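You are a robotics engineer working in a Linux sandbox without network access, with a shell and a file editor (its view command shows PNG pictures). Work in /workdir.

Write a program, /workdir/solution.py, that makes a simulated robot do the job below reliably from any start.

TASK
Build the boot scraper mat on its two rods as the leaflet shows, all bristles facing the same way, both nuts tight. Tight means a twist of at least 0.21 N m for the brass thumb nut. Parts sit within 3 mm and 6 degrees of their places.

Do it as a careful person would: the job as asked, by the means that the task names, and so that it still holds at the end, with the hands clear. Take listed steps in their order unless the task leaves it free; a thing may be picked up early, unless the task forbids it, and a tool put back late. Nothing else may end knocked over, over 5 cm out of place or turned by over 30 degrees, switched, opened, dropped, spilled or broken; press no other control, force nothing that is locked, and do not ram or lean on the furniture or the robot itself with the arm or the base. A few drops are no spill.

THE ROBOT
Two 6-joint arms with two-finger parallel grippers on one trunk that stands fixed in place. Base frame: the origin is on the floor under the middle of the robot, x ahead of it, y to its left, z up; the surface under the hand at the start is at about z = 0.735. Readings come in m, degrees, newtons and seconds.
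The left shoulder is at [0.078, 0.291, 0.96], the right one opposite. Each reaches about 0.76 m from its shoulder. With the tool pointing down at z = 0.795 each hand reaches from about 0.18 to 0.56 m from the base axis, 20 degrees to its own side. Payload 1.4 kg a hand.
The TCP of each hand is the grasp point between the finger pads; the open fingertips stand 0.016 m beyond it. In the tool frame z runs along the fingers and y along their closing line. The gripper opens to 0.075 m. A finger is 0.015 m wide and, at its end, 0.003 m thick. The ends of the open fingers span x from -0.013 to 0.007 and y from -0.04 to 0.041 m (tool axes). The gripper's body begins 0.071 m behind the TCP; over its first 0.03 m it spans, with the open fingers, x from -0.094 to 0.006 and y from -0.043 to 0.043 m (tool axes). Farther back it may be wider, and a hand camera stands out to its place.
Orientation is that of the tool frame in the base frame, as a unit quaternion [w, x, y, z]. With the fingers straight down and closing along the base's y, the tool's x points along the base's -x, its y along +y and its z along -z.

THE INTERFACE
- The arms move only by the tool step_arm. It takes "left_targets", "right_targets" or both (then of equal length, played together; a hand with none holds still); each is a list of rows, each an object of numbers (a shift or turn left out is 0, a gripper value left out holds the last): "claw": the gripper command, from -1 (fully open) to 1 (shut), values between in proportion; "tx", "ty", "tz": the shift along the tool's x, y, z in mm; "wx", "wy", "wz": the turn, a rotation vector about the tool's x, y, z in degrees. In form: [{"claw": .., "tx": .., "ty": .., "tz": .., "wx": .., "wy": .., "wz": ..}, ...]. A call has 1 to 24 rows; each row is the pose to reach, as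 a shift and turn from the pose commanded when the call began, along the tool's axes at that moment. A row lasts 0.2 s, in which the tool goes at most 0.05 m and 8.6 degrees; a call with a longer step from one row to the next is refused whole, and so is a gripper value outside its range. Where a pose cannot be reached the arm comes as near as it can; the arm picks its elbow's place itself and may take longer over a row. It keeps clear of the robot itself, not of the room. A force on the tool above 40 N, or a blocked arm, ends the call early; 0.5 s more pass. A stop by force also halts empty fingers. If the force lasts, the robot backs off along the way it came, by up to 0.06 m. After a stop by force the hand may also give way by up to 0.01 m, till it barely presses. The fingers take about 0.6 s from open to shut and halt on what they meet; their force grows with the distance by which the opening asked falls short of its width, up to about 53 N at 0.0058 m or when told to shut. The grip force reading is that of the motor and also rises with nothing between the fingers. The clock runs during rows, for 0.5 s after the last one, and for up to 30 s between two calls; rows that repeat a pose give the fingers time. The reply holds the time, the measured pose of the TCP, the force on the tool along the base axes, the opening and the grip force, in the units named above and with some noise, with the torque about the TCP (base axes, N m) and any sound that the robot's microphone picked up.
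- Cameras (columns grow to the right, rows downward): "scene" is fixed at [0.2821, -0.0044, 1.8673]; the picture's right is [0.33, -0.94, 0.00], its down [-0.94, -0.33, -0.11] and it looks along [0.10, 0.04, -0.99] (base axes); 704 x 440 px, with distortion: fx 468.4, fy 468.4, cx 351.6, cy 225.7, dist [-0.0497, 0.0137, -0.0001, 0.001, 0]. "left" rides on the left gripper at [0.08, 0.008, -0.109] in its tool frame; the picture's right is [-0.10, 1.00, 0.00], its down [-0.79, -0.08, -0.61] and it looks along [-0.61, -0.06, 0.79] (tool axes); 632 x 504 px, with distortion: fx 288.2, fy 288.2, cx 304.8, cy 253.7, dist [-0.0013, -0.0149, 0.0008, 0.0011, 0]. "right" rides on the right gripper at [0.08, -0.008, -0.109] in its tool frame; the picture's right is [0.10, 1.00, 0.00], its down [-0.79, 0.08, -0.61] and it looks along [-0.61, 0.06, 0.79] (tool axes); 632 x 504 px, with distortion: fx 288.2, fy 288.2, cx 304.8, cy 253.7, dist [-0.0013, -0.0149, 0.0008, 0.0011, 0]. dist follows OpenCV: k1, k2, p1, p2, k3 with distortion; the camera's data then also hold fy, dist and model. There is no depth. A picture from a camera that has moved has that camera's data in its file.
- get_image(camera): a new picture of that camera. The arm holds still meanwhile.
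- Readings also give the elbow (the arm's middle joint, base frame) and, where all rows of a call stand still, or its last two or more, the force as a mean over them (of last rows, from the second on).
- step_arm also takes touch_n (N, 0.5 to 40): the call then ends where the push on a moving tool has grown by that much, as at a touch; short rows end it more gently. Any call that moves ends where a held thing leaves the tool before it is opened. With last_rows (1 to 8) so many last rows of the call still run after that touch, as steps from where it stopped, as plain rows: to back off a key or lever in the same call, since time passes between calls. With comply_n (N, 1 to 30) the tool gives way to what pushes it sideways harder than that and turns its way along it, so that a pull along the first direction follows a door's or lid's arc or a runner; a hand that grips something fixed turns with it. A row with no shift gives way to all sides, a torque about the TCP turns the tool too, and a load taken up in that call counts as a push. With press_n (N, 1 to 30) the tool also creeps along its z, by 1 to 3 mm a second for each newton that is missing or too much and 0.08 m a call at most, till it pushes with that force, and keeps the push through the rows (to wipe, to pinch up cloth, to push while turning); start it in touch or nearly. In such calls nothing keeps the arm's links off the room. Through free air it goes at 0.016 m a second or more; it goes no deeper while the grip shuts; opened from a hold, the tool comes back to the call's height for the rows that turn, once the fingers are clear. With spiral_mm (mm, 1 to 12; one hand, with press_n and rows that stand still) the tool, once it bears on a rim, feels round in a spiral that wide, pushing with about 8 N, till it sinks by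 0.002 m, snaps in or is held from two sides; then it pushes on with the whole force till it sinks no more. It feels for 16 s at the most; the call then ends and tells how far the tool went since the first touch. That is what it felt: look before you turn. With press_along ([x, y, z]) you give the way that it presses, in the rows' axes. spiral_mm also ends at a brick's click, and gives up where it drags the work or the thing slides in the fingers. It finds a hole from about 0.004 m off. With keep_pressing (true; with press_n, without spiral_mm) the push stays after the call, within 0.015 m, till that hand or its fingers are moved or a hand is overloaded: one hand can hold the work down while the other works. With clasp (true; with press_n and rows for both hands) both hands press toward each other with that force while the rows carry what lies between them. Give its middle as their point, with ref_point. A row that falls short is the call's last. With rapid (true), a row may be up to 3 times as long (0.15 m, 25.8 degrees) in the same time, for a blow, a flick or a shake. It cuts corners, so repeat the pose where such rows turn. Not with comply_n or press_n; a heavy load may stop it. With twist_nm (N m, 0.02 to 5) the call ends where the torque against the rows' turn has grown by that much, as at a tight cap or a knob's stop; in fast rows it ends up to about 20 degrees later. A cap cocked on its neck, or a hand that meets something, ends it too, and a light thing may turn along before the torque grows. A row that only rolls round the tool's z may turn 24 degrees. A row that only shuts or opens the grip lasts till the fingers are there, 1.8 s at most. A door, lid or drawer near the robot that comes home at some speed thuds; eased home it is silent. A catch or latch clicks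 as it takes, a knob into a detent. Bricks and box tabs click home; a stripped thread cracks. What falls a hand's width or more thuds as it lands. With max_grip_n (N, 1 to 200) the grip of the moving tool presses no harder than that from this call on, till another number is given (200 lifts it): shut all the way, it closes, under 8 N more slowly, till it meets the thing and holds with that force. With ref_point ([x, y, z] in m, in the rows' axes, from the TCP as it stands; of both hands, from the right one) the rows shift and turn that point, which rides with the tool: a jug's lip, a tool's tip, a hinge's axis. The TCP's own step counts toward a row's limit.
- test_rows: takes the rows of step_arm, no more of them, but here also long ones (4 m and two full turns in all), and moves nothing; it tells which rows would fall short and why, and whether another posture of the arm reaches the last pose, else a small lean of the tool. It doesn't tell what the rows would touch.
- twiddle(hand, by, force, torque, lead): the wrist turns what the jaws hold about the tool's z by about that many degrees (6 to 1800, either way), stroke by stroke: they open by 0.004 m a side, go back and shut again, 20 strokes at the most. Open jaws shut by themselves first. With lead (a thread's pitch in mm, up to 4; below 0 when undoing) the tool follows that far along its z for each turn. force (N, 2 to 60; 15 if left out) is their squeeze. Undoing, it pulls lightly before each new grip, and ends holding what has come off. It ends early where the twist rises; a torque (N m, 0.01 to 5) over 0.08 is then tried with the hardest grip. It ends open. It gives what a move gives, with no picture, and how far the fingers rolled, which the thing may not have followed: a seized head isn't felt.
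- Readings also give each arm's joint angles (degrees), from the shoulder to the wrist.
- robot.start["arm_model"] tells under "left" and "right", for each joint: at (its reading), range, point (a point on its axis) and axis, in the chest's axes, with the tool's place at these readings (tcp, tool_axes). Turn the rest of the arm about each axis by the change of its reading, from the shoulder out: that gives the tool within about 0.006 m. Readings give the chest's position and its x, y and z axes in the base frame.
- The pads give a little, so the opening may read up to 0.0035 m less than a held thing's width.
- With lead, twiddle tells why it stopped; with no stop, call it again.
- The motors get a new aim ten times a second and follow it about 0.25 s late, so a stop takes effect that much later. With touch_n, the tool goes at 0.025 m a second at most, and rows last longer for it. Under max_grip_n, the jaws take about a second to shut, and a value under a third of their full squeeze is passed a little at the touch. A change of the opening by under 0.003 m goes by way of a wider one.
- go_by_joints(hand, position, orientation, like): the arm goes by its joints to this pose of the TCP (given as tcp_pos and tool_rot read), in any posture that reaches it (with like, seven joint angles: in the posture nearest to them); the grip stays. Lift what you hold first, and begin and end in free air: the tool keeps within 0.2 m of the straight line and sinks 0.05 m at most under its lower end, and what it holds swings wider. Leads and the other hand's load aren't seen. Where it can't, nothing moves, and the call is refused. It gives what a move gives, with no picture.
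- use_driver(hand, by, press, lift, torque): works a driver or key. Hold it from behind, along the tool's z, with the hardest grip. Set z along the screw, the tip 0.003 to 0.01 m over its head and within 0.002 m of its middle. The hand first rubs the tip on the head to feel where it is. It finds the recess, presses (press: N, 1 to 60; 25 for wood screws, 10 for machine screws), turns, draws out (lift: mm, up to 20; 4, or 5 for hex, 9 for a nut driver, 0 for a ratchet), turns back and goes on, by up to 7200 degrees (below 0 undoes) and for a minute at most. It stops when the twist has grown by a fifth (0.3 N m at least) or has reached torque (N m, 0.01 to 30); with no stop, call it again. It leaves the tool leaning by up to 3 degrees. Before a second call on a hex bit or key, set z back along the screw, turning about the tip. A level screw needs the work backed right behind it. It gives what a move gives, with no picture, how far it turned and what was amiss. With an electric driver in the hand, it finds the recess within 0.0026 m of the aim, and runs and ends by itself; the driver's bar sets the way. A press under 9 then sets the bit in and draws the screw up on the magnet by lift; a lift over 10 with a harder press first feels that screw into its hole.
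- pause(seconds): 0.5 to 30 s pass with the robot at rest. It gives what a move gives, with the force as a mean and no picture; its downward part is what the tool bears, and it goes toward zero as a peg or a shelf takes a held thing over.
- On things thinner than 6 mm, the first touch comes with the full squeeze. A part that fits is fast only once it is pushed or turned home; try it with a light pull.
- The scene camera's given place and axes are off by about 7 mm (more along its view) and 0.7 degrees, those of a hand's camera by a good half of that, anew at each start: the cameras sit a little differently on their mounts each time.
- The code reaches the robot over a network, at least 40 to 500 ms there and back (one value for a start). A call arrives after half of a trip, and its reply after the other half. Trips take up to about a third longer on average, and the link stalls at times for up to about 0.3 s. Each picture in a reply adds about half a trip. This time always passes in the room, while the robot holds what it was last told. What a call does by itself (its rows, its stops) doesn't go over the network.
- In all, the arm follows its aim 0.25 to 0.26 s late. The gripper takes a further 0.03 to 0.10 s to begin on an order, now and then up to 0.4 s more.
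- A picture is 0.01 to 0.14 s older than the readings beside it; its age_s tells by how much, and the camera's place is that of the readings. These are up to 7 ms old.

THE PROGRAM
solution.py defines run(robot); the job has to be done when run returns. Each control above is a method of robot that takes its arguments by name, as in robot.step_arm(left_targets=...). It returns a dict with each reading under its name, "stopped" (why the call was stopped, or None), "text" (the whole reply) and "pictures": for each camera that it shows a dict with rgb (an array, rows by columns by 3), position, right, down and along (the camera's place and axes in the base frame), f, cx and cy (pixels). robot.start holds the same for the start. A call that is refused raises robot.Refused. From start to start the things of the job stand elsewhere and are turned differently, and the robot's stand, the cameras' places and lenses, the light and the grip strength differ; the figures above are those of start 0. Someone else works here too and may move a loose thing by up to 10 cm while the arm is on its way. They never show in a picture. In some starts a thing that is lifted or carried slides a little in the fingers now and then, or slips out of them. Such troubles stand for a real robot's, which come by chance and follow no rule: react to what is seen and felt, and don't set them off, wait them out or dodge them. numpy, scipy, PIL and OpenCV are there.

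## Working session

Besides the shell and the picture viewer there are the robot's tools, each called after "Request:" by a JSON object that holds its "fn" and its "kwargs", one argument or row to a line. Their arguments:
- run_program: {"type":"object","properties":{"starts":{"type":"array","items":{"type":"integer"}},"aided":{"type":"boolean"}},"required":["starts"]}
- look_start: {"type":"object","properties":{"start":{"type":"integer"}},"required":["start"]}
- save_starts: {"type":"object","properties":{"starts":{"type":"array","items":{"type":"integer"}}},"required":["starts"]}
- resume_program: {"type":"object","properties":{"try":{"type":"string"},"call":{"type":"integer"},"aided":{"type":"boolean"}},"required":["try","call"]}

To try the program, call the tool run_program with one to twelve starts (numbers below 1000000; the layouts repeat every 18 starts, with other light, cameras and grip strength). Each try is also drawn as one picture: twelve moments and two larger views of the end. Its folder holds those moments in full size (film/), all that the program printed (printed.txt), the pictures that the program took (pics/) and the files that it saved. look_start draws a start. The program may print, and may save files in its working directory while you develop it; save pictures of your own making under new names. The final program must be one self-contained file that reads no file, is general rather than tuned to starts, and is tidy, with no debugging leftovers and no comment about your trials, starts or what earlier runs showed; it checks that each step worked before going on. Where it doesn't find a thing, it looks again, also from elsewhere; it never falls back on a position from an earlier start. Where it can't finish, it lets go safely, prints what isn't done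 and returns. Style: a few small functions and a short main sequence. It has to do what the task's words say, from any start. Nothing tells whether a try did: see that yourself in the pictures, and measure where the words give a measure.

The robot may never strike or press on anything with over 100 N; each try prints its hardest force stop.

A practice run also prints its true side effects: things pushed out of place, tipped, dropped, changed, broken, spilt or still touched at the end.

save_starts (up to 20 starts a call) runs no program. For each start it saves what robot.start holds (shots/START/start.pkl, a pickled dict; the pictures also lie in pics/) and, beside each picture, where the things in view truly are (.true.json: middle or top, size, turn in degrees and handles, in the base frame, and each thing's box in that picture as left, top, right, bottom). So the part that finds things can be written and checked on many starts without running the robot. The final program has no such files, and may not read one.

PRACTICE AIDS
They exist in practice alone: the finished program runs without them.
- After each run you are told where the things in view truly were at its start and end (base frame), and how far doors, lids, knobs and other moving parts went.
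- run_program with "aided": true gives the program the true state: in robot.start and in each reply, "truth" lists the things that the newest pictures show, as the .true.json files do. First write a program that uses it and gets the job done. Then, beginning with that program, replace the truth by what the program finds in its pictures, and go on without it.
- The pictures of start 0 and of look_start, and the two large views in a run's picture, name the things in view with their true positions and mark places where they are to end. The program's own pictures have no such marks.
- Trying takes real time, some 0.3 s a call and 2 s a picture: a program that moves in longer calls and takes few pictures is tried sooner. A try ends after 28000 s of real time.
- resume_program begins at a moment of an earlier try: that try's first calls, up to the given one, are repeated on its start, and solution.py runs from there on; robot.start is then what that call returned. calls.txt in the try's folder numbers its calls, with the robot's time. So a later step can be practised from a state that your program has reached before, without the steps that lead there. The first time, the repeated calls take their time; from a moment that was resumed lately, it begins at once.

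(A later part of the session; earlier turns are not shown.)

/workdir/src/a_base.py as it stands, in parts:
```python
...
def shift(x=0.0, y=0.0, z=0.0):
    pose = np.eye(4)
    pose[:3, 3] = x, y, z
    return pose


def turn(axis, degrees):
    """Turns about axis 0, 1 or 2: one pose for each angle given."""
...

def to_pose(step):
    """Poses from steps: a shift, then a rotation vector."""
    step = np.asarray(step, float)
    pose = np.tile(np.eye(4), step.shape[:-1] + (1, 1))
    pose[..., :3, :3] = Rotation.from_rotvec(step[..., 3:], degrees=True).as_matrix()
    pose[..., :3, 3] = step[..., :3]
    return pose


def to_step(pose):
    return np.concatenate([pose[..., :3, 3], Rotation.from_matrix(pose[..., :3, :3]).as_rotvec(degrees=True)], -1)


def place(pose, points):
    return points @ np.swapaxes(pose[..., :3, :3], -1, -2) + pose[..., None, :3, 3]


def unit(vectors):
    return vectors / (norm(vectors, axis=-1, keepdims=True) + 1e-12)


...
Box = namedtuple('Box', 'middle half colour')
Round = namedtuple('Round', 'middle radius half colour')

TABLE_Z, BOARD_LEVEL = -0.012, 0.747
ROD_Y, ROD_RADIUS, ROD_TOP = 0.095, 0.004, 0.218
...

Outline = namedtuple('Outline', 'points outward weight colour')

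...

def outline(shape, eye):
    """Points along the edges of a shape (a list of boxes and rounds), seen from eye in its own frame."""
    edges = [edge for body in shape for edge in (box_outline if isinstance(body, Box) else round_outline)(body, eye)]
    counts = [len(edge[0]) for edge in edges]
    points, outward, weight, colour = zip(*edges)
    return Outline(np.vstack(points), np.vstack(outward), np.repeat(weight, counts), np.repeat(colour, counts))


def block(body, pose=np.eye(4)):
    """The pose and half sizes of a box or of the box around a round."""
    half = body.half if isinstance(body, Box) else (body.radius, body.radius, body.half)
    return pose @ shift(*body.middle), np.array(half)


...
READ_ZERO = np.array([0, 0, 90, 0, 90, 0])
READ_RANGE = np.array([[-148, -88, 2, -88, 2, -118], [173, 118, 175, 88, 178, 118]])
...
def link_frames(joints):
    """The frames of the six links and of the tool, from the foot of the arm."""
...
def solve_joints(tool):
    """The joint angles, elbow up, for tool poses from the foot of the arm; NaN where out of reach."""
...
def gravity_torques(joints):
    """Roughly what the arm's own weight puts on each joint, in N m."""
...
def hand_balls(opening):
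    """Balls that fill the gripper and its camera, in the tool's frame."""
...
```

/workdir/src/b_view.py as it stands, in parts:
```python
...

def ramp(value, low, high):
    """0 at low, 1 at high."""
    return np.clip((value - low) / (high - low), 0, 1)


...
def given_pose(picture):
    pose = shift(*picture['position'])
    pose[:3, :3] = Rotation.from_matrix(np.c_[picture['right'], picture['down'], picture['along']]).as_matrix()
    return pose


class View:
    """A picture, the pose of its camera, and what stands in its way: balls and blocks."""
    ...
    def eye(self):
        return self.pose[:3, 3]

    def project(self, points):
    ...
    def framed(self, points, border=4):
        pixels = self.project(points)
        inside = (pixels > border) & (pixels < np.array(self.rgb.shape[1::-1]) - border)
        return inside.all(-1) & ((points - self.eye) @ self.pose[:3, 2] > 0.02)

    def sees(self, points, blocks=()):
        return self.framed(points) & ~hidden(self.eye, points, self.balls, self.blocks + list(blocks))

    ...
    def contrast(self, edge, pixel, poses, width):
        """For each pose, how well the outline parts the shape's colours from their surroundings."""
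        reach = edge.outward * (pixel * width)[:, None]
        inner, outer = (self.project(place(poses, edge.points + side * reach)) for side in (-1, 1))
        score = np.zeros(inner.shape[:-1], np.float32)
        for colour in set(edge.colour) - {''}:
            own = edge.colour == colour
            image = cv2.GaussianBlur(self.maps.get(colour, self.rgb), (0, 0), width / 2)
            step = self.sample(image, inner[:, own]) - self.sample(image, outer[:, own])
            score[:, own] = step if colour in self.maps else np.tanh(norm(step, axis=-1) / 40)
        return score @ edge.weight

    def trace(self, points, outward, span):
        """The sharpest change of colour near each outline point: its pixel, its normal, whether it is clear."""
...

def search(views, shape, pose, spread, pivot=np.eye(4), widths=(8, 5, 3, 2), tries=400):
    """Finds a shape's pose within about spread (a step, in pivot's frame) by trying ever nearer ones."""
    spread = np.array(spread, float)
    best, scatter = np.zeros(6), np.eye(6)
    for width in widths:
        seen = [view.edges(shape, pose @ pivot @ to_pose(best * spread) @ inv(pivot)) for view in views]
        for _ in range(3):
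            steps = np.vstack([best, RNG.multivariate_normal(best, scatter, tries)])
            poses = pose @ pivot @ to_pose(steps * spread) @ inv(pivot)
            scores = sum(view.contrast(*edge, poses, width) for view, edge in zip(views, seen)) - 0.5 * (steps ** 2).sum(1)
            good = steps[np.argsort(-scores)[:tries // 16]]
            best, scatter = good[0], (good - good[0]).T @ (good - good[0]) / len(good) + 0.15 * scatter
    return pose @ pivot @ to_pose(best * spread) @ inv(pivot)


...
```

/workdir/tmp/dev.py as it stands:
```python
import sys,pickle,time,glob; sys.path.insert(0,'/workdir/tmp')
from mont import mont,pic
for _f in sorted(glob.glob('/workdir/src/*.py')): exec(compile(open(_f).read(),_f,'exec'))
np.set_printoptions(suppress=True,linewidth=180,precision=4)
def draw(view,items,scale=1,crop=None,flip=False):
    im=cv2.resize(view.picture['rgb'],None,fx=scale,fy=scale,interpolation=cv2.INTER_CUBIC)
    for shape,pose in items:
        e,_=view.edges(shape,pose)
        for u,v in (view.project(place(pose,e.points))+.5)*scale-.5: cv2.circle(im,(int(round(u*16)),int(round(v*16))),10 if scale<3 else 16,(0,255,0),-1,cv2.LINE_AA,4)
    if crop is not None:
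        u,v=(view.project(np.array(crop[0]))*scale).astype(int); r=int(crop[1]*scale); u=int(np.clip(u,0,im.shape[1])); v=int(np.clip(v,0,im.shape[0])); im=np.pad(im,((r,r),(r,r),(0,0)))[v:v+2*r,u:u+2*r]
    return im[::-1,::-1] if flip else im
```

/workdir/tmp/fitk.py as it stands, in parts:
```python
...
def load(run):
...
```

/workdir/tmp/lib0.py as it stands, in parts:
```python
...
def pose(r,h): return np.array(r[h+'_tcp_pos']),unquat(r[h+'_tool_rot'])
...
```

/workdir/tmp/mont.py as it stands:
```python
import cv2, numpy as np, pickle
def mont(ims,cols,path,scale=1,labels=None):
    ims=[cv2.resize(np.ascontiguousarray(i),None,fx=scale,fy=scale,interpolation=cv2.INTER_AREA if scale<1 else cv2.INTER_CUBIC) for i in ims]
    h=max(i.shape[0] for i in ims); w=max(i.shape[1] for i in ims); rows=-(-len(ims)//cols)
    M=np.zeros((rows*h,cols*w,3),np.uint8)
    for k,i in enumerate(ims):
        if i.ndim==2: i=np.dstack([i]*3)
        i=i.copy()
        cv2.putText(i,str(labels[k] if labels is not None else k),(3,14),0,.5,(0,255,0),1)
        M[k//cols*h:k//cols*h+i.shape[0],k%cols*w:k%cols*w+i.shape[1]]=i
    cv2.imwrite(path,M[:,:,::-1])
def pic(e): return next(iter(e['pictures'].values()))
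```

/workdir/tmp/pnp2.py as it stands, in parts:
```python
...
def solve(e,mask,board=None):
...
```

View /workdir/start0/pics/000_scene.png

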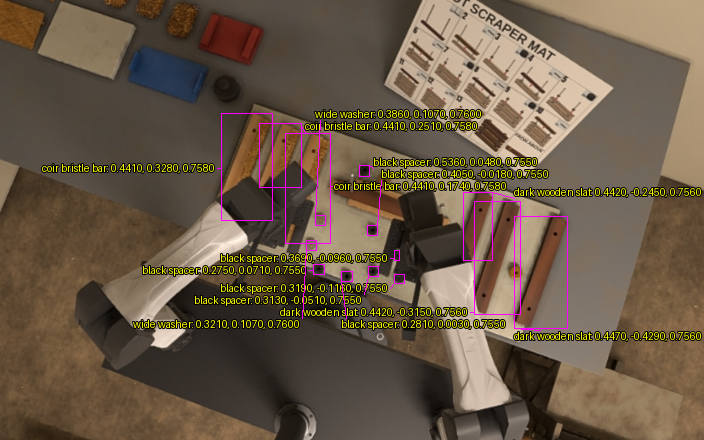

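View /workdir/tmp/a.png

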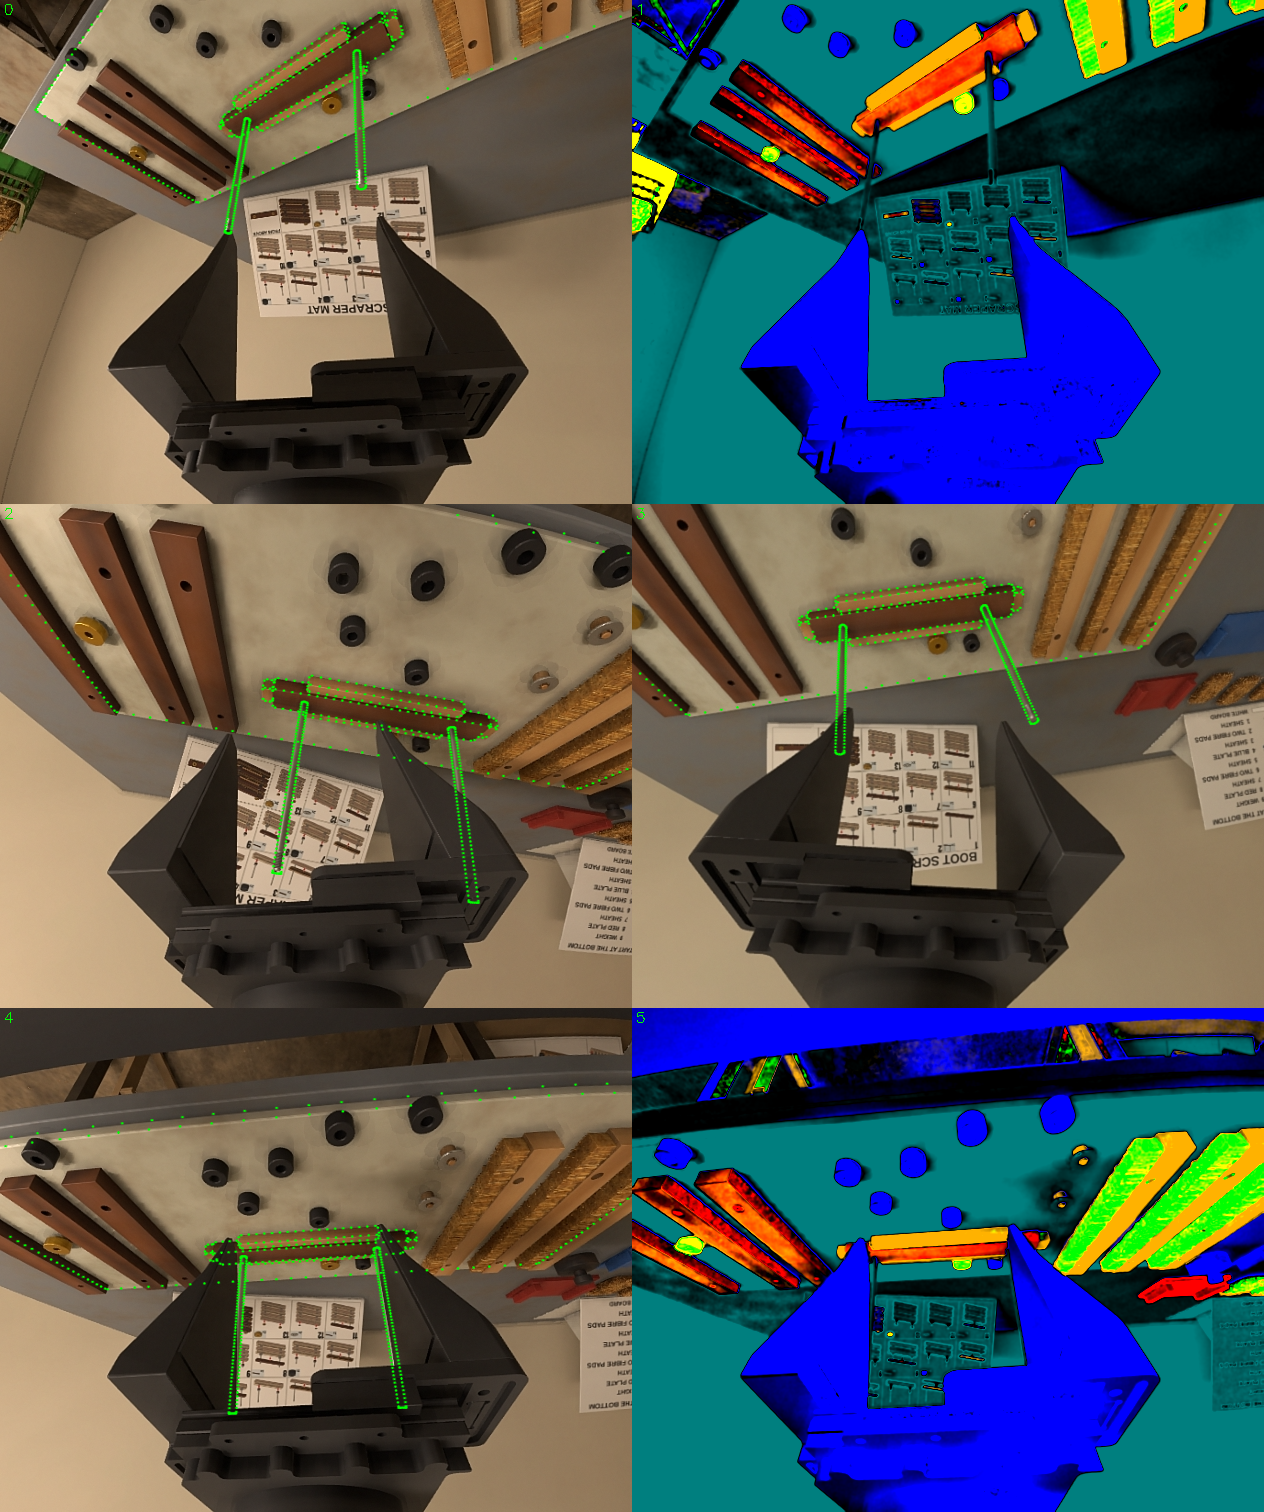

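```bash
cd /workdir && cat tmp/e1.py && cat runs/005_start0/printed.txt | head -60 | cut -c1-400
```

```text
def run(robot):
    A={h:Arm(robot,h) for h in SIDE}
    rng=np.random.default_rng(1)
    park={h:(np.array([.25,.42*SIDE[h],1.03]),tool(0,15)) for h in SIDE}
    for h in SIDE: A[h].line(A[h].p+[0,0,.04],tool(0,10)); A[h].joints(*park[h])
    A['left'].snap('scene','scene')
    for h in SIDE:
        a=A[h]; n=0
        while n<24:
            hi=n<14
            p=rng.uniform([.25,-.2,1.04],[.5,.15,1.1]) if hi else rng.uniform([.24,-.15,.82],[.33,.1,.93])
            R=tool(rng.uniform(-60,60)-SIDE[h]*35,rng.uniform(-15,35) if hi else rng.uniform(-15,25),rng.uniform(-15,15))
            if not hi: R=tool(rng.uniform(-30,30)-SIDE[h]*15,rng.uniform(0,25),rng.uniform(-10,10))
            if margin(h,p,R)<8: continue
            if n==14: a.joints([.28,0,1.03],tool(0,15))
            a.joints(p,R); a.snap('cal'); n+=1
            print(h,np.round((pose(a.last,h)[0]-a.p)*1e3,1),np.round(np.degrees(Rot.from_matrix(pose(a.last,h)[1]@a.R.T).as_rotvec()),1),a.last[h+'_contact_force'])
        a.joints([.28,0,1.03],tool(0,15)); a.joints(*park[h])
    save()
side 15.917894507616495
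front 15.54874806154416
hor 17.78422177227344
hor2 30.2409890264841
```

```bash
cd /workdir && cat > tmp/g2.py <<'E'
from dev import *
import json
for s in (0,3,7):
    S=pickle.load(open(f'shots/{s}/start.pkl','rb')); print(S['chest position'],S['chest axes'],S['pictures']['left']['position'],S['pictures']['left']['right'])
L=pickle.load(open('runs/004_start0/log.pkl','rb')); O=pickle.load(open('runs/004_start0/poses.pkl','rb'))
print(L[1]['truth'][:2]); print(L[1]['read']['text'])
V=[]
for i,(C,R,n,*_) in O.items():
    if n<4: continue
    T=shift(*C); T[:3,:3]=R; T=shift(-.4765,.035,-.747)@T
    V.append(View(pic(L[i]),T,np.array([170,150,120.])))
ims=[]
for p in [(0.05,0.03,0.006),(-0.155,0.142,0.01),(-0.09,0.142,0.01),(0,.095,.21),(0,-.095,.21)]:
    p=np.array([p]); c=sorted([v for v in V if v.framed(p,20)[0] and v.project(p)[0,1]<300],key=lambda v:norm(v.eye-p))
    for v in c[:6]:
        r=.026*288/((p[0]-v.eye)@v.pose[:3,2]); ims.append(cv2.resize(draw(v,[],4,(p[0],r),True),(220,220)))
    while len(ims)%6: ims.append(ims[-1]*0)
mont(ims,6,'tmp/a.png')
E
python3 tmp/g2.py
```

```text
[0.0001, -0.0002, 0.96] [[1.0, 0.0004, 0.0], [-0.0004, 1.0, 0.0], [0.0, 0.0, 1.0]] [0.2123 0.1691 1.087 ] [0.1013 0.9949 0.0024]
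[0.0, 0.0002, 0.96] [[1.0, 0.0, 0.0], [0.0, 1.0, 0.0], [0.0, 0.0, 1.0]] [0.2174 0.1592 1.0878] [ 0.0979  0.9951 -0.0083]
[0.0001, -0.0, 0.9601] [[1.0, 0.0, 0.0], [0.0, 1.0, 0.0], [0.0, 0.0, 1.0]] [0.1911 0.0407 1.0875] [0.1037 0.9946 0.001 ]
[{'name': 'coir bristle bar', 'centre': [0.441, 0.174, 0.758], 'size': [0.27, 0.046, 0.022], 'yaw': 0.0, 'tilt': 0, 'foot_top_z': [0.747, 0.769]}, {'name': 'black spacer', 'centre': [0.369, -0.096, 0.755], 'size': [0.024, 0.023, 0.016], 'yaw': -55.0, 'tilt': 0, 'foot_top_z': [0.747, 0.763]}]
t: 11.4
left_tcp_pos: [0.2597, -0.0141, 1.0684]
left_tool_rot: [0.171, 0.672, 0.72, -0.038]
left_contact_force: [-0.2, 1.0, -0.5]
left_moment: [-0.05, -0.01, -0.01]
left_grip_width: 0.075
left_grasp_force: 0.0
left_joint angles: [61.3, 15.8, 0.0, 66.3, 77.8, 91.9, -25.2]
left_elbow: [0.1052, 0.2196, 1.2106]
right_tcp_pos: [0.2505, -0.4209, 1.0302]
right_tool_rot: [0.128, 0.002, 0.992, 0.001]
right_contact_force: [0.3, -0.1, 0.3]
right_moment: [-0.01, 0.01, -0.01]
right_grip_width: 0.0748
right_grasp_force: 0.1
right_joint angles: [-32.4, -12.1, 0.0, 103.0, 76.7, 82.1, -31.4]
right_elbow: [0.0289, -0.2827, 1.2206]
left joints allow a turn about the tool's z of: [90.0, -150.0]
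chest position: [0.0001, -0.0002, 0.96]
chest axes: [[1.0, 0.0, 0.0], [0.0, 1.0, 0.0], [0.0, 0.0, 1.0]]
```

View /workdir/tmp/a.png

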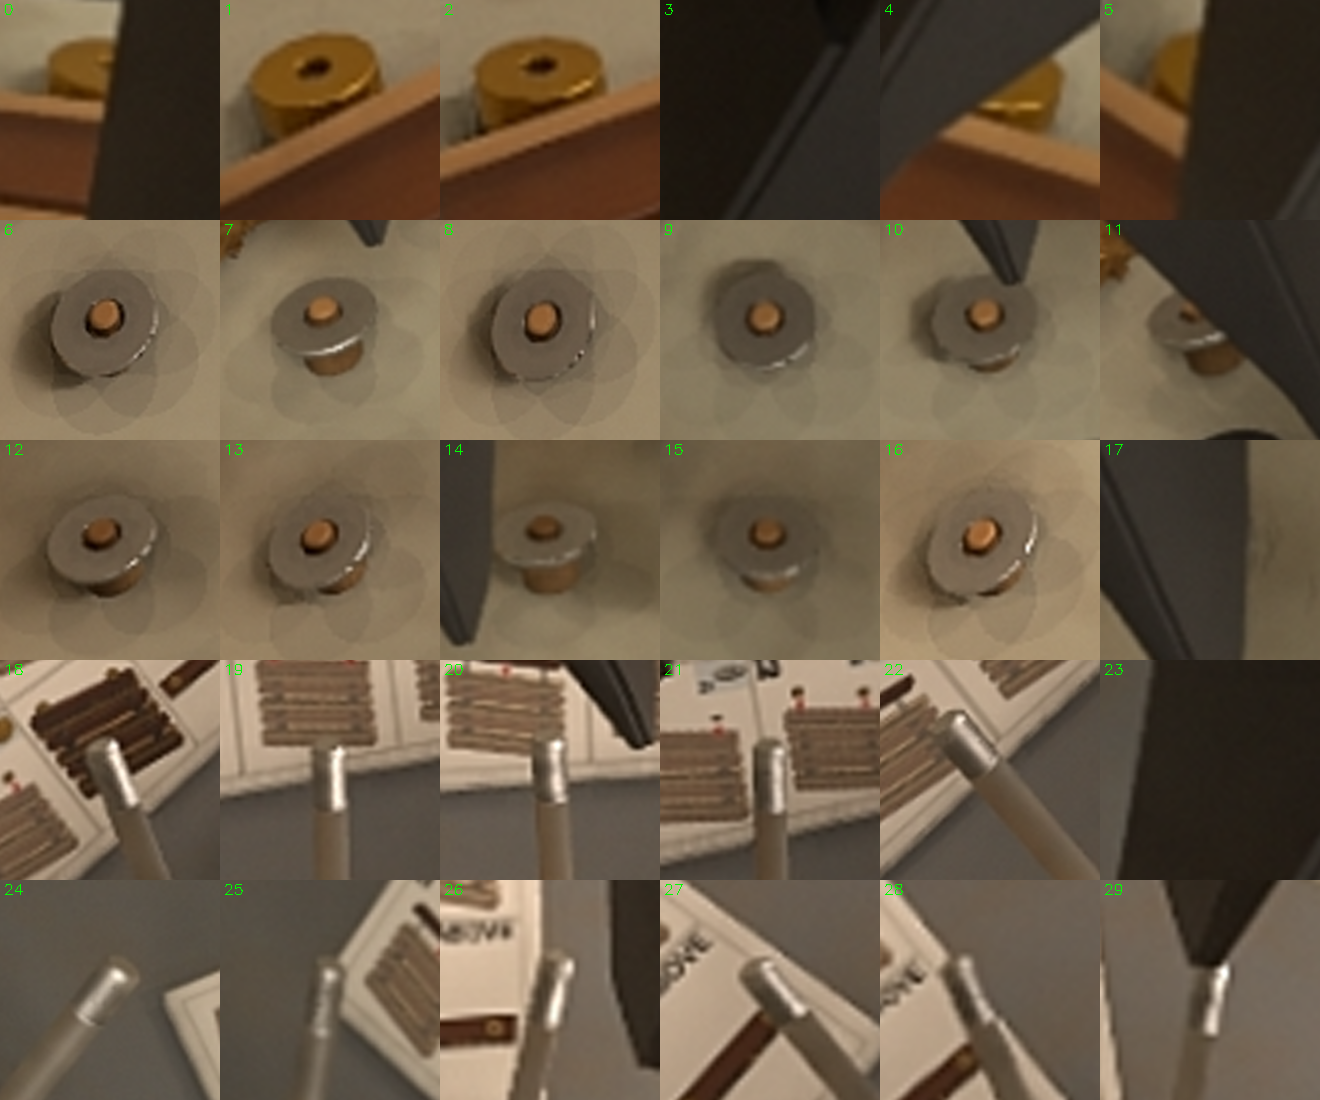

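```bash
cd /workdir && python3 - <<'E'
s=open('src/b_view.py').read()
i=s.index('def search(')
s=s[:i]+'''def doubt(across, up, tilt, yaw):
    """How far a pose may be off: a matrix that turns unit noise into steps."""
    return np.diag([across, across, up, tilt, tilt, yaw]) + 1e-6 * np.eye(6)


def search(views, shape, pose, spread, widths=(8, 5, 3, 2), tries=300):
    """Finds a shape's pose within about spread by trying ever nearer ones."""
    best, scatter = np.zeros(spread.shape[1]), np.eye(spread.shape[1])
    for width in widths:
        seen = [(view, *view.edges(shape, pose @ to_pose(spread @ best))) for view in views]
        for _ in range(3):
            steps = np.vstack([best, RNG.multivariate_normal(best, scatter, tries)])
            poses = pose @ to_pose(steps @ spread.T)
            scores = sum(view.contrast(edge, pixel, poses, width) for view, edge, pixel in seen) - 0.5 * (steps ** 2).sum(1)
            good = steps[np.argsort(-scores)[:tries // 12]]
            best, scatter = good[0], (good - good[0]).T @ (good - good[0]) / len(good) + 0.15 * scatter
    return pose @ to_pose(spread @ best)


Fit = namedtuple('Fit', 'pose spread support slopes misses')
NUDGE = np.array([1e-5] * 3 + [1e-3] * 3)


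def refine(views, shape, prior, spread, pose=None, spans=(2.5, 2, 1.5)):
    """Lays a shape's outline on the edges in the pictures, keeping it within about spread of the prior pose.

    Gives the pose, its spread, the share of the outline that met an edge, and the misses left with their slopes."""
    pose = prior if pose is None else pose
    nudges = to_pose(np.vstack([np.zeros(6), np.diag(NUDGE)]))
    stiffness = inv(np.linalg.cholesky(spread @ spread.T))
    for span in spans:
        edges = [(view, view.edges(shape, pose)[0]) for view in views]
        found = [(view, edge, *view.trace(place(pose, edge.points), edge.outward @ pose[:3, :3].T, span))
                 for view, edge in edges if len(edge.points)]
        if not found:
            return Fit(pose, spread, 0.0, np.zeros((6, 6)), np.zeros(6))
        weight = np.concatenate([edge.weight * clear for _, edge, _, _, clear in found])
        for _ in range(4):
            miss = np.hstack([((view.project(place(pose @ nudges, edge.points)) - pixels) * normal).sum(-1)
                              for view, edge, pixels, normal, _ in found])
            trust = weight / np.sqrt(1 + (miss[0] / (0.25 * span)) ** 2) / EDGE_NOISE
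            slopes, misses = ((miss[1:] - miss[0]) * trust).T / NUDGE, miss[0] * trust
            system = np.vstack([slopes, stiffness])
            step = np.linalg.lstsq(system, -np.r_[misses, stiffness @ to_step(inv(prior) @ pose)], rcond=None)[0]
            pose = pose @ to_pose(step)
    support = weight @ (abs(miss[0]) < 0.8) / sum(edge.weight.sum() for _, edge, *_ in found)
    basis, brief = np.linalg.qr(np.vstack([slopes, np.zeros((6, 6))]))
    return Fit(pose, inv(np.linalg.qr(system, 'r')), support, brief, basis[:-6].T @ (misses + slopes @ step))
'''
s=s.replace('''def ramp(value''','''EDGE_NOISE = 0.8


def ramp(value''',1)
s=s.replace('''        reach = edge.outward * (pixel''','''        reach = edge.outward * (pixel''')
open('src/b_view.py','w').write(s)
E
cat > tmp/g3.py <<'E'
from dev import *
import json
# true camera poses from the known parts, then the fixture's sizes
SLAT=[Box((0,0,.009),(.135,.018,.009),'dark')]+[Round((s*.095,0,.018),.005,0,'') for s in (1,-1)]
SP=[Round((0,0,.008),.012,.008,'black'),Round((0,0,.016),.005,0,'')]
V=[]
for run,x0 in (('004_start0',.4765),('004_start3',.5765)):
    L=pickle.load(open(f'runs/{run}/log.pkl','rb')); O=pickle.load(open(f'runs/{run}/poses.pkl','rb'))
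    for i,(C,R,n,*_) in O.items():
        if n<4: continue
        T=shift(*C); T[:3,:3]=R; T=shift(-x0,.035,-.747)@T
        p=pic(L[i]); h=L[i]['h']; M=shift(.08,.008*(1 if h=='left' else -1),-.109)
        r=L[i]['read']; tool=shift(*r[h+'_tcp_pos']); q=r[h+'_tool_rot']; tool[:3,:3]=Rotation.from_quat(q[1:]+q[:1]).as_matrix()
        tool=T@inv(given_pose(p))@tool; B=hand_balls(.075); B=np.c_[place(tool,B[:,:3]),B[:,3]+.004]
        V.append(View(p,T,np.array([170,150,120.]),B)); V[-1].run=run; V[-1].i=i; V[-1].h=h; V[-1].read=r
pickle.dump([(v.picture,v.pose,v.balls,v.run,v.i,v.h,v.read) for v in V],open('tmp/views.pkl','wb'))
FIX=[BOARD,BASE]+RAILS+STOPS+RODS
t=time.time()
for v in V[::6]:
    f=refine([v],FIX,np.eye(4),doubt(.003,.003,.4,.4))
    print(v.run,v.i,round(f.support,2),to_step(f.pose)*[1e3,1e3,1e3,1,1,1],np.sqrt((f.spread**2).sum(1))*[1e3,1e3,1e3,1,1,1])
print(time.time()-t)
E
python3 tmp/g3.py
```

```text
004_start0 1 0.72 [ 1.3409 -0.3355  0.0302  0.0405 -0.3573 -0.1411] [0.8104 0.7262 1.1674 0.1502 0.1858 0.1567]
004_start0 15 0.69 [-0.0579  0.1315  1.5382  0.136  -0.2947  0.1672] [0.3276 0.1033 0.2961 0.065  0.1271 0.1095]
004_start0 21 0.74 [-0.0343  0.1971  1.0337 -0.0016 -0.3273 -0.1059] [0.6731 0.5002 0.4675 0.0953 0.1634 0.1608]
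004_start0 36 0.68 [ 0.2692 -0.1454  1.8738  0.0444 -0.1214 -0.0332] [0.667  0.5129 1.1076 0.1644 0.1907 0.1596]
004_start0 43 0.7 [ 0.4164  0.0224  0.8473  0.2131 -0.0999  0.1582] [0.539  0.1972 0.48   0.0739 0.2412 0.1204]
004_start3 1 0.83 [ 0.7708 -0.2652  0.4436  0.0943 -0.2669  0.1444] [0.7667 0.5523 0.7221 0.0991 0.1403 0.1511]
004_start3 9 0.82 [ 0.7561 -0.2057  0.5904  0.0775 -0.4277  0.1124] [0.2334 0.1298 0.268  0.0439 0.1213 0.0658]
004_start3 15 0.47 [-0.2758  0.0445  0.8697  0.1393 -0.2729  0.0637] [0.7124 0.2121 0.4919 0.0934 0.2209 0.1967]
004_start3 21 0.72 [ 0.0074  0.1018  0.4006 -0.0145 -0.3282  0.0189] [0.3926 0.1645 0.1989 0.0391 0.1239 0.1361]
004_start3 31 0.75 [ 0.9563 -0.4913  1.0204  0.0536 -0.789  -0.0831] [0.3269 0.1315 0.4187 0.0542 0.1265 0.0911]
004_start3 38 0.65 [ 0.183   0.1963  1.9761  0.3948 -0.7692  0.3038] [0.7112 0.5455 0.8416 0.1258 0.15   0.1257]
004_start3 46 0.66 [-0.8219  0.0436  1.8597 -0.0433 -0.1387 -0.0843] [0.6214 0.2578 0.536  0.1253 0.2167 0.149 ]
0.2292783260345459
```

```bash
cd /workdir && cat > tmp/ba.py <<'E'
from dev import *
V=[]
for p,T,B,run,i,h,r in pickle.load(open('tmp/views.pkl','rb')):
    v=View(p,T,np.array([170,150,120.]),B); v.run,v.i,v.h,v.read=run,i,h,r; V.append(v)
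X0={'004_start0':.4765,'004_start3':.5765}
TR={}
for run in X0:
    d={}
    for e in pickle.load(open(f'runs/{run}/log.pkl','rb')):
        for t in e['truth']: d[tuple(t['centre'])]=t
    TR[run]=list(d.values())
P=dict(bx0=-.205,bx1=.125,by0=-.4,by1=.4,basex=.018,basey=.135,basez=.018,railx0=.0195,railx1=.0315,raily=.0945,railz=.014,stopx=.0125,stopy0=.1365,stopy1=.1485,stopz=.014,
 rodr=.004,rodtop=.218,rody=.095,spr=.012,sph=.016,sphole=.005,slx=.135,sly=.018,slz=.018,slhole=.005,ox=0.,oy=0.,wr=.012,wz=.014,pegr=.007,wood0=-.009,wood1=.023,barhole=.007,coir=-.023,coirz=.02)
def box(x0,x1,y0,y1,z0,z1,c): return Box(((x0+x1)/2,(y0+y1)/2,(z0+z1)/2),(abs(x1-x0)/2,abs(y1-y0)/2,(z1-z0)/2),c)
def items(p,run):
    g=type('G',(),p)
    I=[([box(g.bx0,g.bx1,g.by0,g.by1,-.012,0,'board'),box(-g.basex,g.basex,-g.basey,g.basey,0,g.basez,'dark')]
     +[box(s*g.railx0,s*g.railx1,-g.raily,g.raily,0,g.railz,'light') for s in(1,-1)]+[box(-g.stopx,g.stopx,s*g.stopy0,s*g.stopy1,0,g.stopz,'light') for s in(1,-1)]
     +[Round((0,s*g.rody,(g.rodtop+.018)/2),g.rodr,(g.rodtop-.018)/2,'steel') for s in (1,-1)],np.eye(4))]
    for t in TR[run]:
        if t['tilt']: continue
        T=shift(t['centre'][0]-X0[run]+g.ox,t['centre'][1]+.035+g.oy,round(t['foot_top_z'][0]-.747,3))@turn(2,t['yaw'])
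        if 'spacer' in t['name']: I.append(([Round((0,0,g.sph/2),g.spr,g.sph/2,'black'),Round((0,0,g.sph),g.sphole,0,'')],T))
        if 'slat' in t['name']: I.append(([box(-g.slx,g.slx,-g.sly,g.sly,0,g.slz,'dark')]+[Round((s*g.rody,0,g.slz),g.slhole,0,'') for s in(1,-1)],T))
        if 'washer' in t['name']: I.append(([Round((0,0,g.wz-.013),g.wr,.001,'steel'),Round((0,0,-.006),g.pegr,.006,'light')],T))
        if 'bar' in t['name']: I.append(([box(-g.slx,g.slx,g.wood0,g.wood1,0,.022,'light'),box(-.13,.13,g.coir,g.wood0,.022-g.coirz,g.coirz,'coir')]+[Round((s*g.rody,g.barhole,.022),g.slhole,0,'') for s in(1,-1)],T))
    return I
import builtins
def pts(I,v):
    E=[outline(s,(inv(T)@v.pose)[:3,3]) for s,T in I]
    return np.vstack([place(T,e.points) for e,(s,T) in zip(E,I)]),np.vstack([e.outward@T[:3,:3].T for e,(s,T) in zip(E,I)]),np.concatenate([e.weight for e in E])
K=list(P)
if __name__=='__main__':
  for it,span in enumerate((3,2.5,2,1.5,1.5)):
    H=np.eye(len(K))/.004**2; b=np.zeros(len(K)); back=[]
    for v in V:
        I=items(P,v.run); X,N,W=pts(I,v); ok=v.sees(X,[block(bd,T) for s,T in I for bd in s if isinstance(bd,Box)])
        px,n,cl=v.trace(X[ok],N[ok],span); f=lambda Y:((v.project(Y[ok])-px)*n).sum(1)
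        m=f(X); w=W[ok]*cl/np.sqrt(1+(m/(.25*span))**2)
        Jd=[]
        for k in K:
            Y=pts(items({**P,k:P[k]+1e-7},v.run),v)[0]
            Jd.append((f(Y)-m)/1e-7 if Y.shape==X.shape else 0*m)
        Jd=np.array(Jd).T*w[:,None]; Jp=np.array([(f(place(to_pose(d),X))-m)/d.sum() for d in np.diag(NUDGE)]).T*w[:,None]
        Q=np.linalg.solve(Jp.T@Jp+np.diag(1/np.array([.005]*3+[1]*3)**2),Jp.T); A=Jd-Jp@(Q@Jd); r=m*w-Jp@(Q@(m*w))
        H+=A.T@A; b+=A.T@r; back.append((Q@Jd,Q@(m*w)))
    d=-np.linalg.solve(H,b)
    for v,(a,c) in zip(V,back): v.pose=inv(to_pose(-(c+a@d)))@v.pose
    for k,x in zip(K,d): P[k]+=x
    print({k:round(P[k]*1e3,2) for k in K})
  pickle.dump((P,[v.pose for v in V]),open('tmp/ba.pkl','wb'))
E
time python3 tmp/ba.py
```

```text
{'bx0': np.float64(-205.1), 'bx1': np.float64(126.78), 'by0': np.float64(-398.67), 'by1': np.float64(399.43), 'basex': np.float64(18.22), 'basey': np.float64(134.87), 'basez': np.float64(17.04), 'railx0': np.float64(18.28), 'railx1': np.float64(32.29), 'raily': np.float64(94.51), 'railz': np.float64(13.79), 'stopx': np.float64(12.8), 'stopy0': np.float64(136.15), 'stopy1': np.float64(148.72), 'stopz': np.float64(14.05), 'rodr': np.float64(3.86), 'rodtop': np.float64(216.58), 'rody': np.float64(95.06), 'spr': np.float64(11.76), 'sph': np.float64(15.18), 'sphole': np.float64(4.64), 'slx': np.float64(134.75), 'sly': np.float64(17.87), 'slz': np.float64(17.41), 'slhole': np.float64(4.45), 'ox': np.float64(0.03), 'oy': np.float64(-0.09), 'wr': np.float64(11.97), 'wz': np.float64(13.97), 'pegr': np.float64(6.74), 'wood0': np.float64(-9.1), 'wood1': np.float64(23.15), 'barhole': np.float64(5.5), 'coir': np.float64(-23.29), 'coirz': np.float64(19.57)}
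{'bx0': np.float64(-204.95), 'bx1': np.float64(128.09), 'by0': np.float64(-398.26), 'by1': np.float64(399.25), 'basex': np.float64(18.22), 'basey': np.float64(134.8), 'basez': np.float64(16.86), 'railx0': np.float64(18.47), 'railx1': np.float64(32.46), 'raily': np.float64(94.49), 'railz': np.float64(13.96), 'stopx': np.float64(12.85), 'stopy0': np.float64(136.01), 'stopy1': np.float64(148.79), 'stopz': np.float64(14.12), 'rodr': np.float64(3.84), 'rodtop': np.float64(216.06), 'rody': np.float64(95.09), 'spr': np.float64(11.74), 'sph': np.float64(14.89), 'sphole': np.float64(4.54), 'slx': np.float64(134.72), 'sly': np.float64(17.86), 'slz': np.float64(17.23), 'slhole': np.float64(4.44), 'ox': np.float64(0.12), 'oy': np.float64(-0.11), 'wr': np.float64(11.86), 'wz': np.float64(14.04), 'pegr': np.float64(6.7), 'wood0': np.float64(-9.1), 'wood1': np.float64(23.03), 'barhole': np.float64(5.07), 'coir': np.float64(-23.4), 'coirz': np.float64(19.59)}
{'bx0': np.float64(-204.79), 'bx1': np.float64(128.36), 'by0': np.float64(-398.08), 'by1': np.float64(399.11), 'basex': np.float64(18.14), 'basey': np.float64(134.76), 'basez': np.float64(16.91), 'railx0': np.float64(18.56), 'railx1': np.float64(32.49), 'raily': np.float64(94.48), 'railz': np.float64(14.05), 'stopx': np.float64(12.83), 'stopy0': np.float64(135.96), 'stopy1': np.float64(148.82), 'stopz': np.float64(14.16), 'rodr': np.float64(3.85), 'rodtop': np.float64(215.78), 'rody': np.float64(95.11), 'spr': np.float64(11.74), 'sph': np.float64(14.78), 'sphole': np.float64(4.5), 'slx': np.float64(134.71), 'sly': np.float64(17.85), 'slz': np.float64(17.2), 'slhole': np.float64(4.44), 'ox': np.float64(0.17), 'oy': np.float64(-0.11), 'wr': np.float64(11.78), 'wz': np.float64(14.06), 'pegr': np.float64(6.72), 'wood0': np.float64(-9.07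), 'wood1': np.float64(22.95), 'barhole': np.float64(4.91), 'coir': np.float64(-23.43), 'coirz': np.float64(19.65)}
{'bx0': np.float64(-204.65), 'bx1': np.float64(128.43), 'by0': np.float64(-398.03), 'by1': np.float64(399.08), 'basex': np.float64(18.04), 'basey': np.float64(134.72), 'basez': np.float64(17.0), 'railx0': np.float64(18.6), 'railx1': np.float64(32.48), 'raily': np.float64(94.48), 'railz': np.float64(14.08), 'stopx': np.float64(12.8), 'stopy0': np.float64(135.92), 'stopy1': np.float64(148.83), 'stopz': np.float64(14.19), 'rodr': np.float64(3.87), 'rodtop': np.float64(215.62), 'rody': np.float64(95.12), 'spr': np.float64(11.74), 'sph': np.float64(14.72), 'sphole': np.float64(4.47), 'slx': np.float64(134.68), 'sly': np.float64(17.84), 'slz': np.float64(17.18), 'slhole': np.float64(4.44), 'ox': np.float64(0.21), 'oy': np.float64(-0.09), 'wr': np.float64(11.75), 'wz': np.float64(14.05), 'pegr': np.float64(6.76), 'wood0': np.float64(-9.04), 'wood1': np.float64(22.9), 'barhole': np.float64(4.84), 'coir': np.float64(-23.46), 'coirz': np.float64(19.68)}
{'bx0': np.float64(-204.55), 'bx1': np.float64(128.44), 'by0': np.float64(-397.99), 'by1': np.float64(399.05), 'basex': np.float64(17.99), 'basey': np.float64(134.69), 'basez': np.float64(17.04), 'railx0': np.float64(18.61), 'railx1': np.float64(32.47), 'raily': np.float64(94.48), 'railz': np.float64(14.1), 'stopx': np.float64(12.77), 'stopy0': np.float64(135.9), 'stopy1': np.float64(148.83), 'stopz': np.float64(14.2), 'rodr': np.float64(3.89), 'rodtop': np.float64(215.45), 'rody': np.float64(95.12), 'spr': np.float64(11.74), 'sph': np.float64(14.7), 'sphole': np.float64(4.46), 'slx': np.float64(134.67), 'sly': np.float64(17.84), 'slz': np.float64(17.17), 'slhole': np.float64(4.44), 'ox': np.float64(0.23), 'oy': np.float64(-0.07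), 'wr': np.float64(11.73), 'wz': np.float64(14.04), 'pegr': np.float64(6.79), 'wood0': np.float64(-9.0), 'wood1': np.float64(22.88), 'barhole': np.float64(4.79), 'coir': np.float64(-23.48), 'coirz': np.float64(19.7)}
real	2m30.720s
user	3m4.045s
sys	0m1.028s
```

```bash
cd /workdir && python3 - <<'E'
s=open('src/a_base.py').read()
a=s.index('TABLE_Z, BOARD_LEVEL'); b=s.index("Outline = namedtuple")
s=s[:a]+'''Ridge = namedtuple('Ridge', 'corners outward colour')

TABLE_Z, BOARD_LEVEL = -0.012, 0.747
ROD_Y, ROD_RADIUS, ROD_TOP = 0.095, 0.0039, 0.216
BASE_TOP = 0.018
BOARD = Box((-0.038, 0.0005, TABLE_Z / 2), (0.1665, 0.3985, -TABLE_Z / 2), 'board')
BASE = Box((0, 0, 0.0086), (0.0179, 0.1347, 0.0086), 'dark')
RAILS = [Box((side * 0.0255, 0, 0.007), (0.0069, 0.0945, 0.007), 'light') for side in (1, -1)]
STOPS = [Box((0, side * 0.1424, 0.007), (0.0128, 0.0064, 0.007), 'light') for side in (1, -1)]
RODS = [Round((0, side * ROD_Y, 0.117), ROD_RADIUS, 0.0985, 'steel') for side in (1, -1)]
PEGS = [Round((x, 0.142, 0.006), 0.0068, 0.006, 'light') for x in (-0.155, -0.09)]

'''+s[b:]
s=s.replace("Round = namedtuple('Round', 'middle radius half colour')\n\nRidge","Round = namedtuple('Round', 'middle radius half colour')\nRidge")
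s=s.replace('''def outline(shape, eye):
    """Points along the edges of a shape (a list of boxes and rounds), seen from eye in its own frame."""
    edges = [edge for body in shape for edge in (box_outline if isinstance(body, Box) else round_outline)(body, eye)]
''','''def ridge_outline(ridge, eye):
    """A chain of straight edges that always shows."""
    for start, end in zip(ridge.corners, ridge.corners[1:]):
        points = np.linspace(start, end, int(norm(np.subtract(end, start)) / 0.002) + 2)
        outward = unit(np.cross(np.subtract(end, start), points - eye))
        yield points, outward * np.sign(outward @ ridge.outward)[:, None], 1.0, ridge.colour


def outline(shape, eye):
    """Points along the edges of a shape (a list of boxes, rounds and ridges), seen from eye in its own frame."""
    tracers = {Box: box_outline, Round: round_outline, Ridge: ridge_outline}
    edges = [edge for body in shape for edge in tracers[type(body)](body, eye)]
''')
open('src/a_base.py','w').write(s)
E
cat > src/c_model.py <<'E'


# ---------------------------------------------------------------- where an arm truly is

Sighting = namedtuple('Sighting', 'read camera slopes misses')

OFFSETS, FLEX, MOUNT, STAND = (slice(k, k + 6) for k in range(0, 24, 6))
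USUAL_FLEX = np.array([0, 0, 0, 0, 0, 0.0])
JOINT_PLAY = np.array([0.08, 0.1, 0.1, 0.12, 0.12, 0.15])


def read_pose(reply, name):
    pose = shift(*reply[name + '_tcp_pos'])
    pose[:3, :3] = Rotation.from_quat(np.roll(reply[name + '_tool_rot'], -1)).as_matrix()
    return pose


class Model:
    """Tells an arm's true poses from its readings, and learns that from sightings of the fixture.

    Its terms are the joints' offsets, their flex under gravity, the camera's mount and the fixture's stand."""

    def __init__(self, name, start):
        self.side = 1 if name == 'left' else -1
        self.foot = shift(0.06, 0.3 * self.side, 0.96)
        self.lens = self.given_lens = inv(read_pose(start, name)) @ given_pose(start['pictures'][name])
        self.fixture = shift(z=BOARD_LEVEL)
        self.terms, self.sightings = np.zeros(24), []
        self.prior = np.diag([1, 1, 1, 2, 2.5, 3.5] + [0.01, 0.2, 0.2, 0.5, 0.7, 0.5] + [0.0] * 12)
        self.prior[MOUNT, MOUNT], self.prior[STAND, STAND] = doubt(0.004, 0.006, 0.5, 0.5), doubt(0.03, 0.003, 0.05, 2)
        self.spread = self.prior

    @property
    def stand(self):
        """The foot of the arm in the fixture's frame."""
        return inv(self.fixture @ to_pose(self.terms[STAND])) @ self.foot

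    @property
    def mount(self):
        """The camera in the tool's frame."""
        return self.lens @ to_pose(self.terms[MOUNT])

    def error(self, joints, terms=None):
        """How far the true joint angles lie from the read ones."""
        terms = self.terms if terms is None else terms
        return terms[..., OFFSETS] + (terms[..., FLEX] + USUAL_FLEX) * gravity_torques(joints)

    def tool(self, joints):
        return self.stand @ link_frames(joints)[-1]

    def solve(self, tool):
        return solve_joints(inv(self.stand) @ tool)

    def room(self, joints):
        """How many degrees the joints are from the nearest end of their range."""
        read = (joints - self.terms[OFFSETS]) * [-self.side, 1, 1, 1, self.side, -self.side] + READ_ZERO
        return np.nan_to_num(np.minimum(read - READ_RANGE[0], READ_RANGE[1] - read).min(-1), nan=-99)

    def camera(self, read, terms):
        stand = inv(self.fixture @ to_pose(terms[..., STAND])) @ self.foot
        return stand @ link_frames(read + self.error(read, terms))[-1] @ self.lens @ to_pose(terms[..., MOUNT])

    def expect(self, read):
        """The camera's pose, and how far the fixture may seem off from there: in all, and by the joints' play."""
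        poses = self.camera(read, self.terms + np.vstack([np.zeros(24), 1e-3 * np.eye(24)]))
        slopes = to_step(poses[0] @ inv(poses[1:])).T / 1e-3
        play = np.hstack([slopes[:, OFFSETS] * JOINT_PLAY, slopes[:, MOUNT] @ doubt(2e-4, 2e-4, 0.03, 0.03)])
        return poses[0], np.hstack([slopes @ self.spread, play]), play

    def learn(self, read, camera, fit):
        """Adds a sighting, given the fit of the fixture as seen from camera, and solves the terms anew."""
        blur = fit.slopes @ self.expect(read)[2]
        weight = inv(np.linalg.cholesky(np.eye(6) + blur @ blur.T))
        self.sightings.append(Sighting(read, inv(fit.pose) @ camera, weight @ fit.slopes, weight @ fit.misses))
        seen = Sighting(*map(np.array, zip(*self.sightings)))
        for _ in range(4):
            terms = self.terms + np.vstack([np.zeros(24), 1e-4 * np.eye(24)])
            drift = seen.camera @ inv(self.camera(seen.read, terms[:, None]))
            misses = seen.misses + (seen.slopes @ to_step(drift)[..., None])[..., 0]
            misses = (misses / np.sqrt(1 + (misses[0] ** 2).sum(1, keepdims=True) / 25)).reshape(25, -1)
            system = np.vstack([(misses[1:] - misses[0]).T / 1e-4, inv(self.prior)])
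            self.terms = self.terms - np.linalg.lstsq(system, np.r_[misses[0], inv(self.prior) @ self.terms], rcond=None)[0]
        self.spread = inv(np.linalg.qr(system, 'r'))
E
python3 -c "
import scipy,numpy,cv2,sys;print(scipy.__version__,numpy.__version__,cv2.__version__,sys.version)"
cat > tmp/g4.py <<'E'
from dev import *
P,poses=pickle.load(open('tmp/ba.pkl','rb'))
D=pickle.load(open('tmp/views.pkl','rb'))
FIX=[BOARD,BASE]+RAILS+STOPS+RODS
out={}
for run,x0,st in (('004_start0',.4765,0),('004_start3',.5765,3)):
  S=pickle.load(open(f'shots/{st}/start.pkl','rb'))
  for h in ('left','right'):
    m=Model(h,S); m.fixture=shift(x0,-.035,.747); E=[]; t=time.time()
    for (p,_,B,r,i,hh,read),T in zip(D,poses):
        if r!=run or hh!=h: continue
        q=solve_joints(inv(m.foot)@given_pose(p)@inv(m.given_lens))
        v=View(p,T,np.array([170,150,120.]),B); f=refine([v],FIX,np.eye(4),doubt(.002,.002,.3,.3))
        m.learn(q,T,f); E.append((q,inv(f.pose)@T,T,p))
    e=np.array([np.r_[(m.camera(q,m.terms)-T)[:3,3]*1e3,to_step(inv(T)@m.camera(q,m.terms))[3:]] for q,C,T,p in E])
    print(run,h,len(E),round(time.time()-t,1),'rms',np.sqrt((e**2).mean(0)).round(2))
    sc=np.array([1]*12+[1e3]*3+[1]*3+[1e3]*3+[1]*3)
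    print((m.terms*sc).round(2)); print((np.sqrt((m.spread**2).sum(1))*sc).round(2))
    out[run,h]=(m.mount,[p for *_,p in E])
pickle.dump(out,open('tmp/mounts.pkl','wb'))
E
python3 tmp/g4.py
```

```text
1.16.1 2.3.5 4.12.0 3.13.15 (main, Aug  5 2026, 12:25:43) [GCC 15.3.0]Traceback (most recent call last):
  File "/workdir/tmp/g4.py", line 14, in <module>
    m.learn(q,T,f); E.append((q,inv(f.pose)@T,T,p))
    ~~~~~~~^^^^^^^
  File "/workdir/src/c_model.py", line 78, in learn
    drift = seen.camera @ inv(self.camera(seen.read, terms[:, None]))
                              ~~~~~~~~~~~^^^^^^^^^^^^^^^^^^^^^^^^^^^
  File "/workdir/src/c_model.py", line 60, in camera
    stand = inv(self.fixture @ to_pose(terms[..., STAND])) @ self.foot
                               ~~~~~~~^^^^^^^^^^^^^^^^^^^
  File "/workdir/src/a_base.py", line 44, in to_pose
    pose[..., :3, :3] = Rotation.from_rotvec(step[..., 3:], degrees=True).as_matrix()
                        ~~~~~~~~~~~~~~~~~~~~^^^^^^^^^^^^^^^^^^^^^^^^^^^^^
  File "scipy/spatial/transform/_rotation.pyx", line 1280, in scipy.spatial.transform._rotation.Rotation.from_rotvec
ValueError: Expected `rot_vec` to have shape (3,) or (N, 3), got (25, 1, 3)
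```

```bash
cd /workdir && python3 - <<'E'
s=open('src/a_base.py').read()
a=s.index('def to_pose'); b=s.index("def place(")
s=s[:a]+'''def to_pose(step):
    """Poses from steps: a shift, then a rotation vector."""
    steps = np.array(step, float).reshape(-1, 6)
    poses = np.tile(np.eye(4), (len(steps), 1, 1))
    poses[:, :3, :3], poses[:, :3, 3] = Rotation.from_rotvec(steps[:, 3:], degrees=True).as_matrix(), steps[:, :3]
    return poses.reshape(np.shape(step)[:-1] + (4, 4))


def to_step(pose):
    turns = Rotation.from_matrix(pose[..., :3, :3].reshape(-1, 3, 3)).as_rotvec(degrees=True)
    return np.concatenate([pose[..., :3, 3], turns.reshape(pose.shape[:-2] + (3,))], -1)


'''+s[b:]
open('src/a_base.py','w').write(s)
E
python3 tmp/g4.py
```

```text
004_start0 left 16 0.6 rms [2.99 2.16 3.76 0.63 0.29 0.26]
[-0.19 -0.76  0.51 -1.35  3.13 -1.92 -0.    0.11  0.05  0.26  0.35 -0.    0.48 -1.22 -2.63 -0.13  0.02 -0.06  7.26  5.38 -3.43 -0.06  0.07  0.39]
[0.86 0.38 0.67 0.32 0.14 0.5  0.01 0.03 0.12 0.3  0.55 0.5  1.22 1.32 1.26 0.1  0.31 0.39 5.04 6.48 1.5  0.05 0.05 0.87]
004_start0 right 14 0.7 rms [0.64 0.81 0.6  0.12 0.16 0.14]
[-0.12 -0.08  0.03  1.71  1.1  -3.86  0.    0.04 -0.14  0.5  -0.31  0.    5.21  2.87  1.   -0.43  0.26 -0.12 -4.3   3.55  0.37  0.03  0.03  0.29]
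[0.87 0.33 0.61 0.23 0.12 0.51 0.01 0.02 0.12 0.29 0.53 0.5  1.19 1.08 1.04 0.09 0.31 0.39 4.15 6.33 1.53 0.05 0.05 0.88]
004_start3 left 21 0.8 rms [0.85 0.7  0.75 0.07 0.12 0.12]
[ 0.07 -0.64  0.17 -0.   -1.09 -4.28  0.    0.07  0.01  0.32  0.84  0.    0.18  1.22 13.98  0.16 -0.04 -0.15  0.98 -5.35 -1.63 -0.03  0.01 -0.1 ]
[0.85 0.28 0.67 0.3  0.11 0.49 0.01 0.02 0.12 0.25 0.47 0.5  1.06 1.12 0.96 0.08 0.31 0.39 5.1  7.74 1.31 0.05 0.05 0.86]
004_start3 right 18 0.8 rms [1.2  1.02 1.05 0.16 0.19 0.14]
[-0.07 -0.5   0.53  0.    1.   -0.79 -0.    0.09 -0.11  0.24  0.81  0.   -3.15 -4.01  0.73 -0.01 -0.09  0.05  0.89  1.22  1.    0.05  0.08  0.25]
[0.86 0.37 0.62 0.25 0.13 0.5  0.01 0.02 0.12 0.27 0.46 0.5  1.19 1.08 1.   0.09 0.31 0.39 4.11 7.82 1.29 0.05 0.05 0.87]
```

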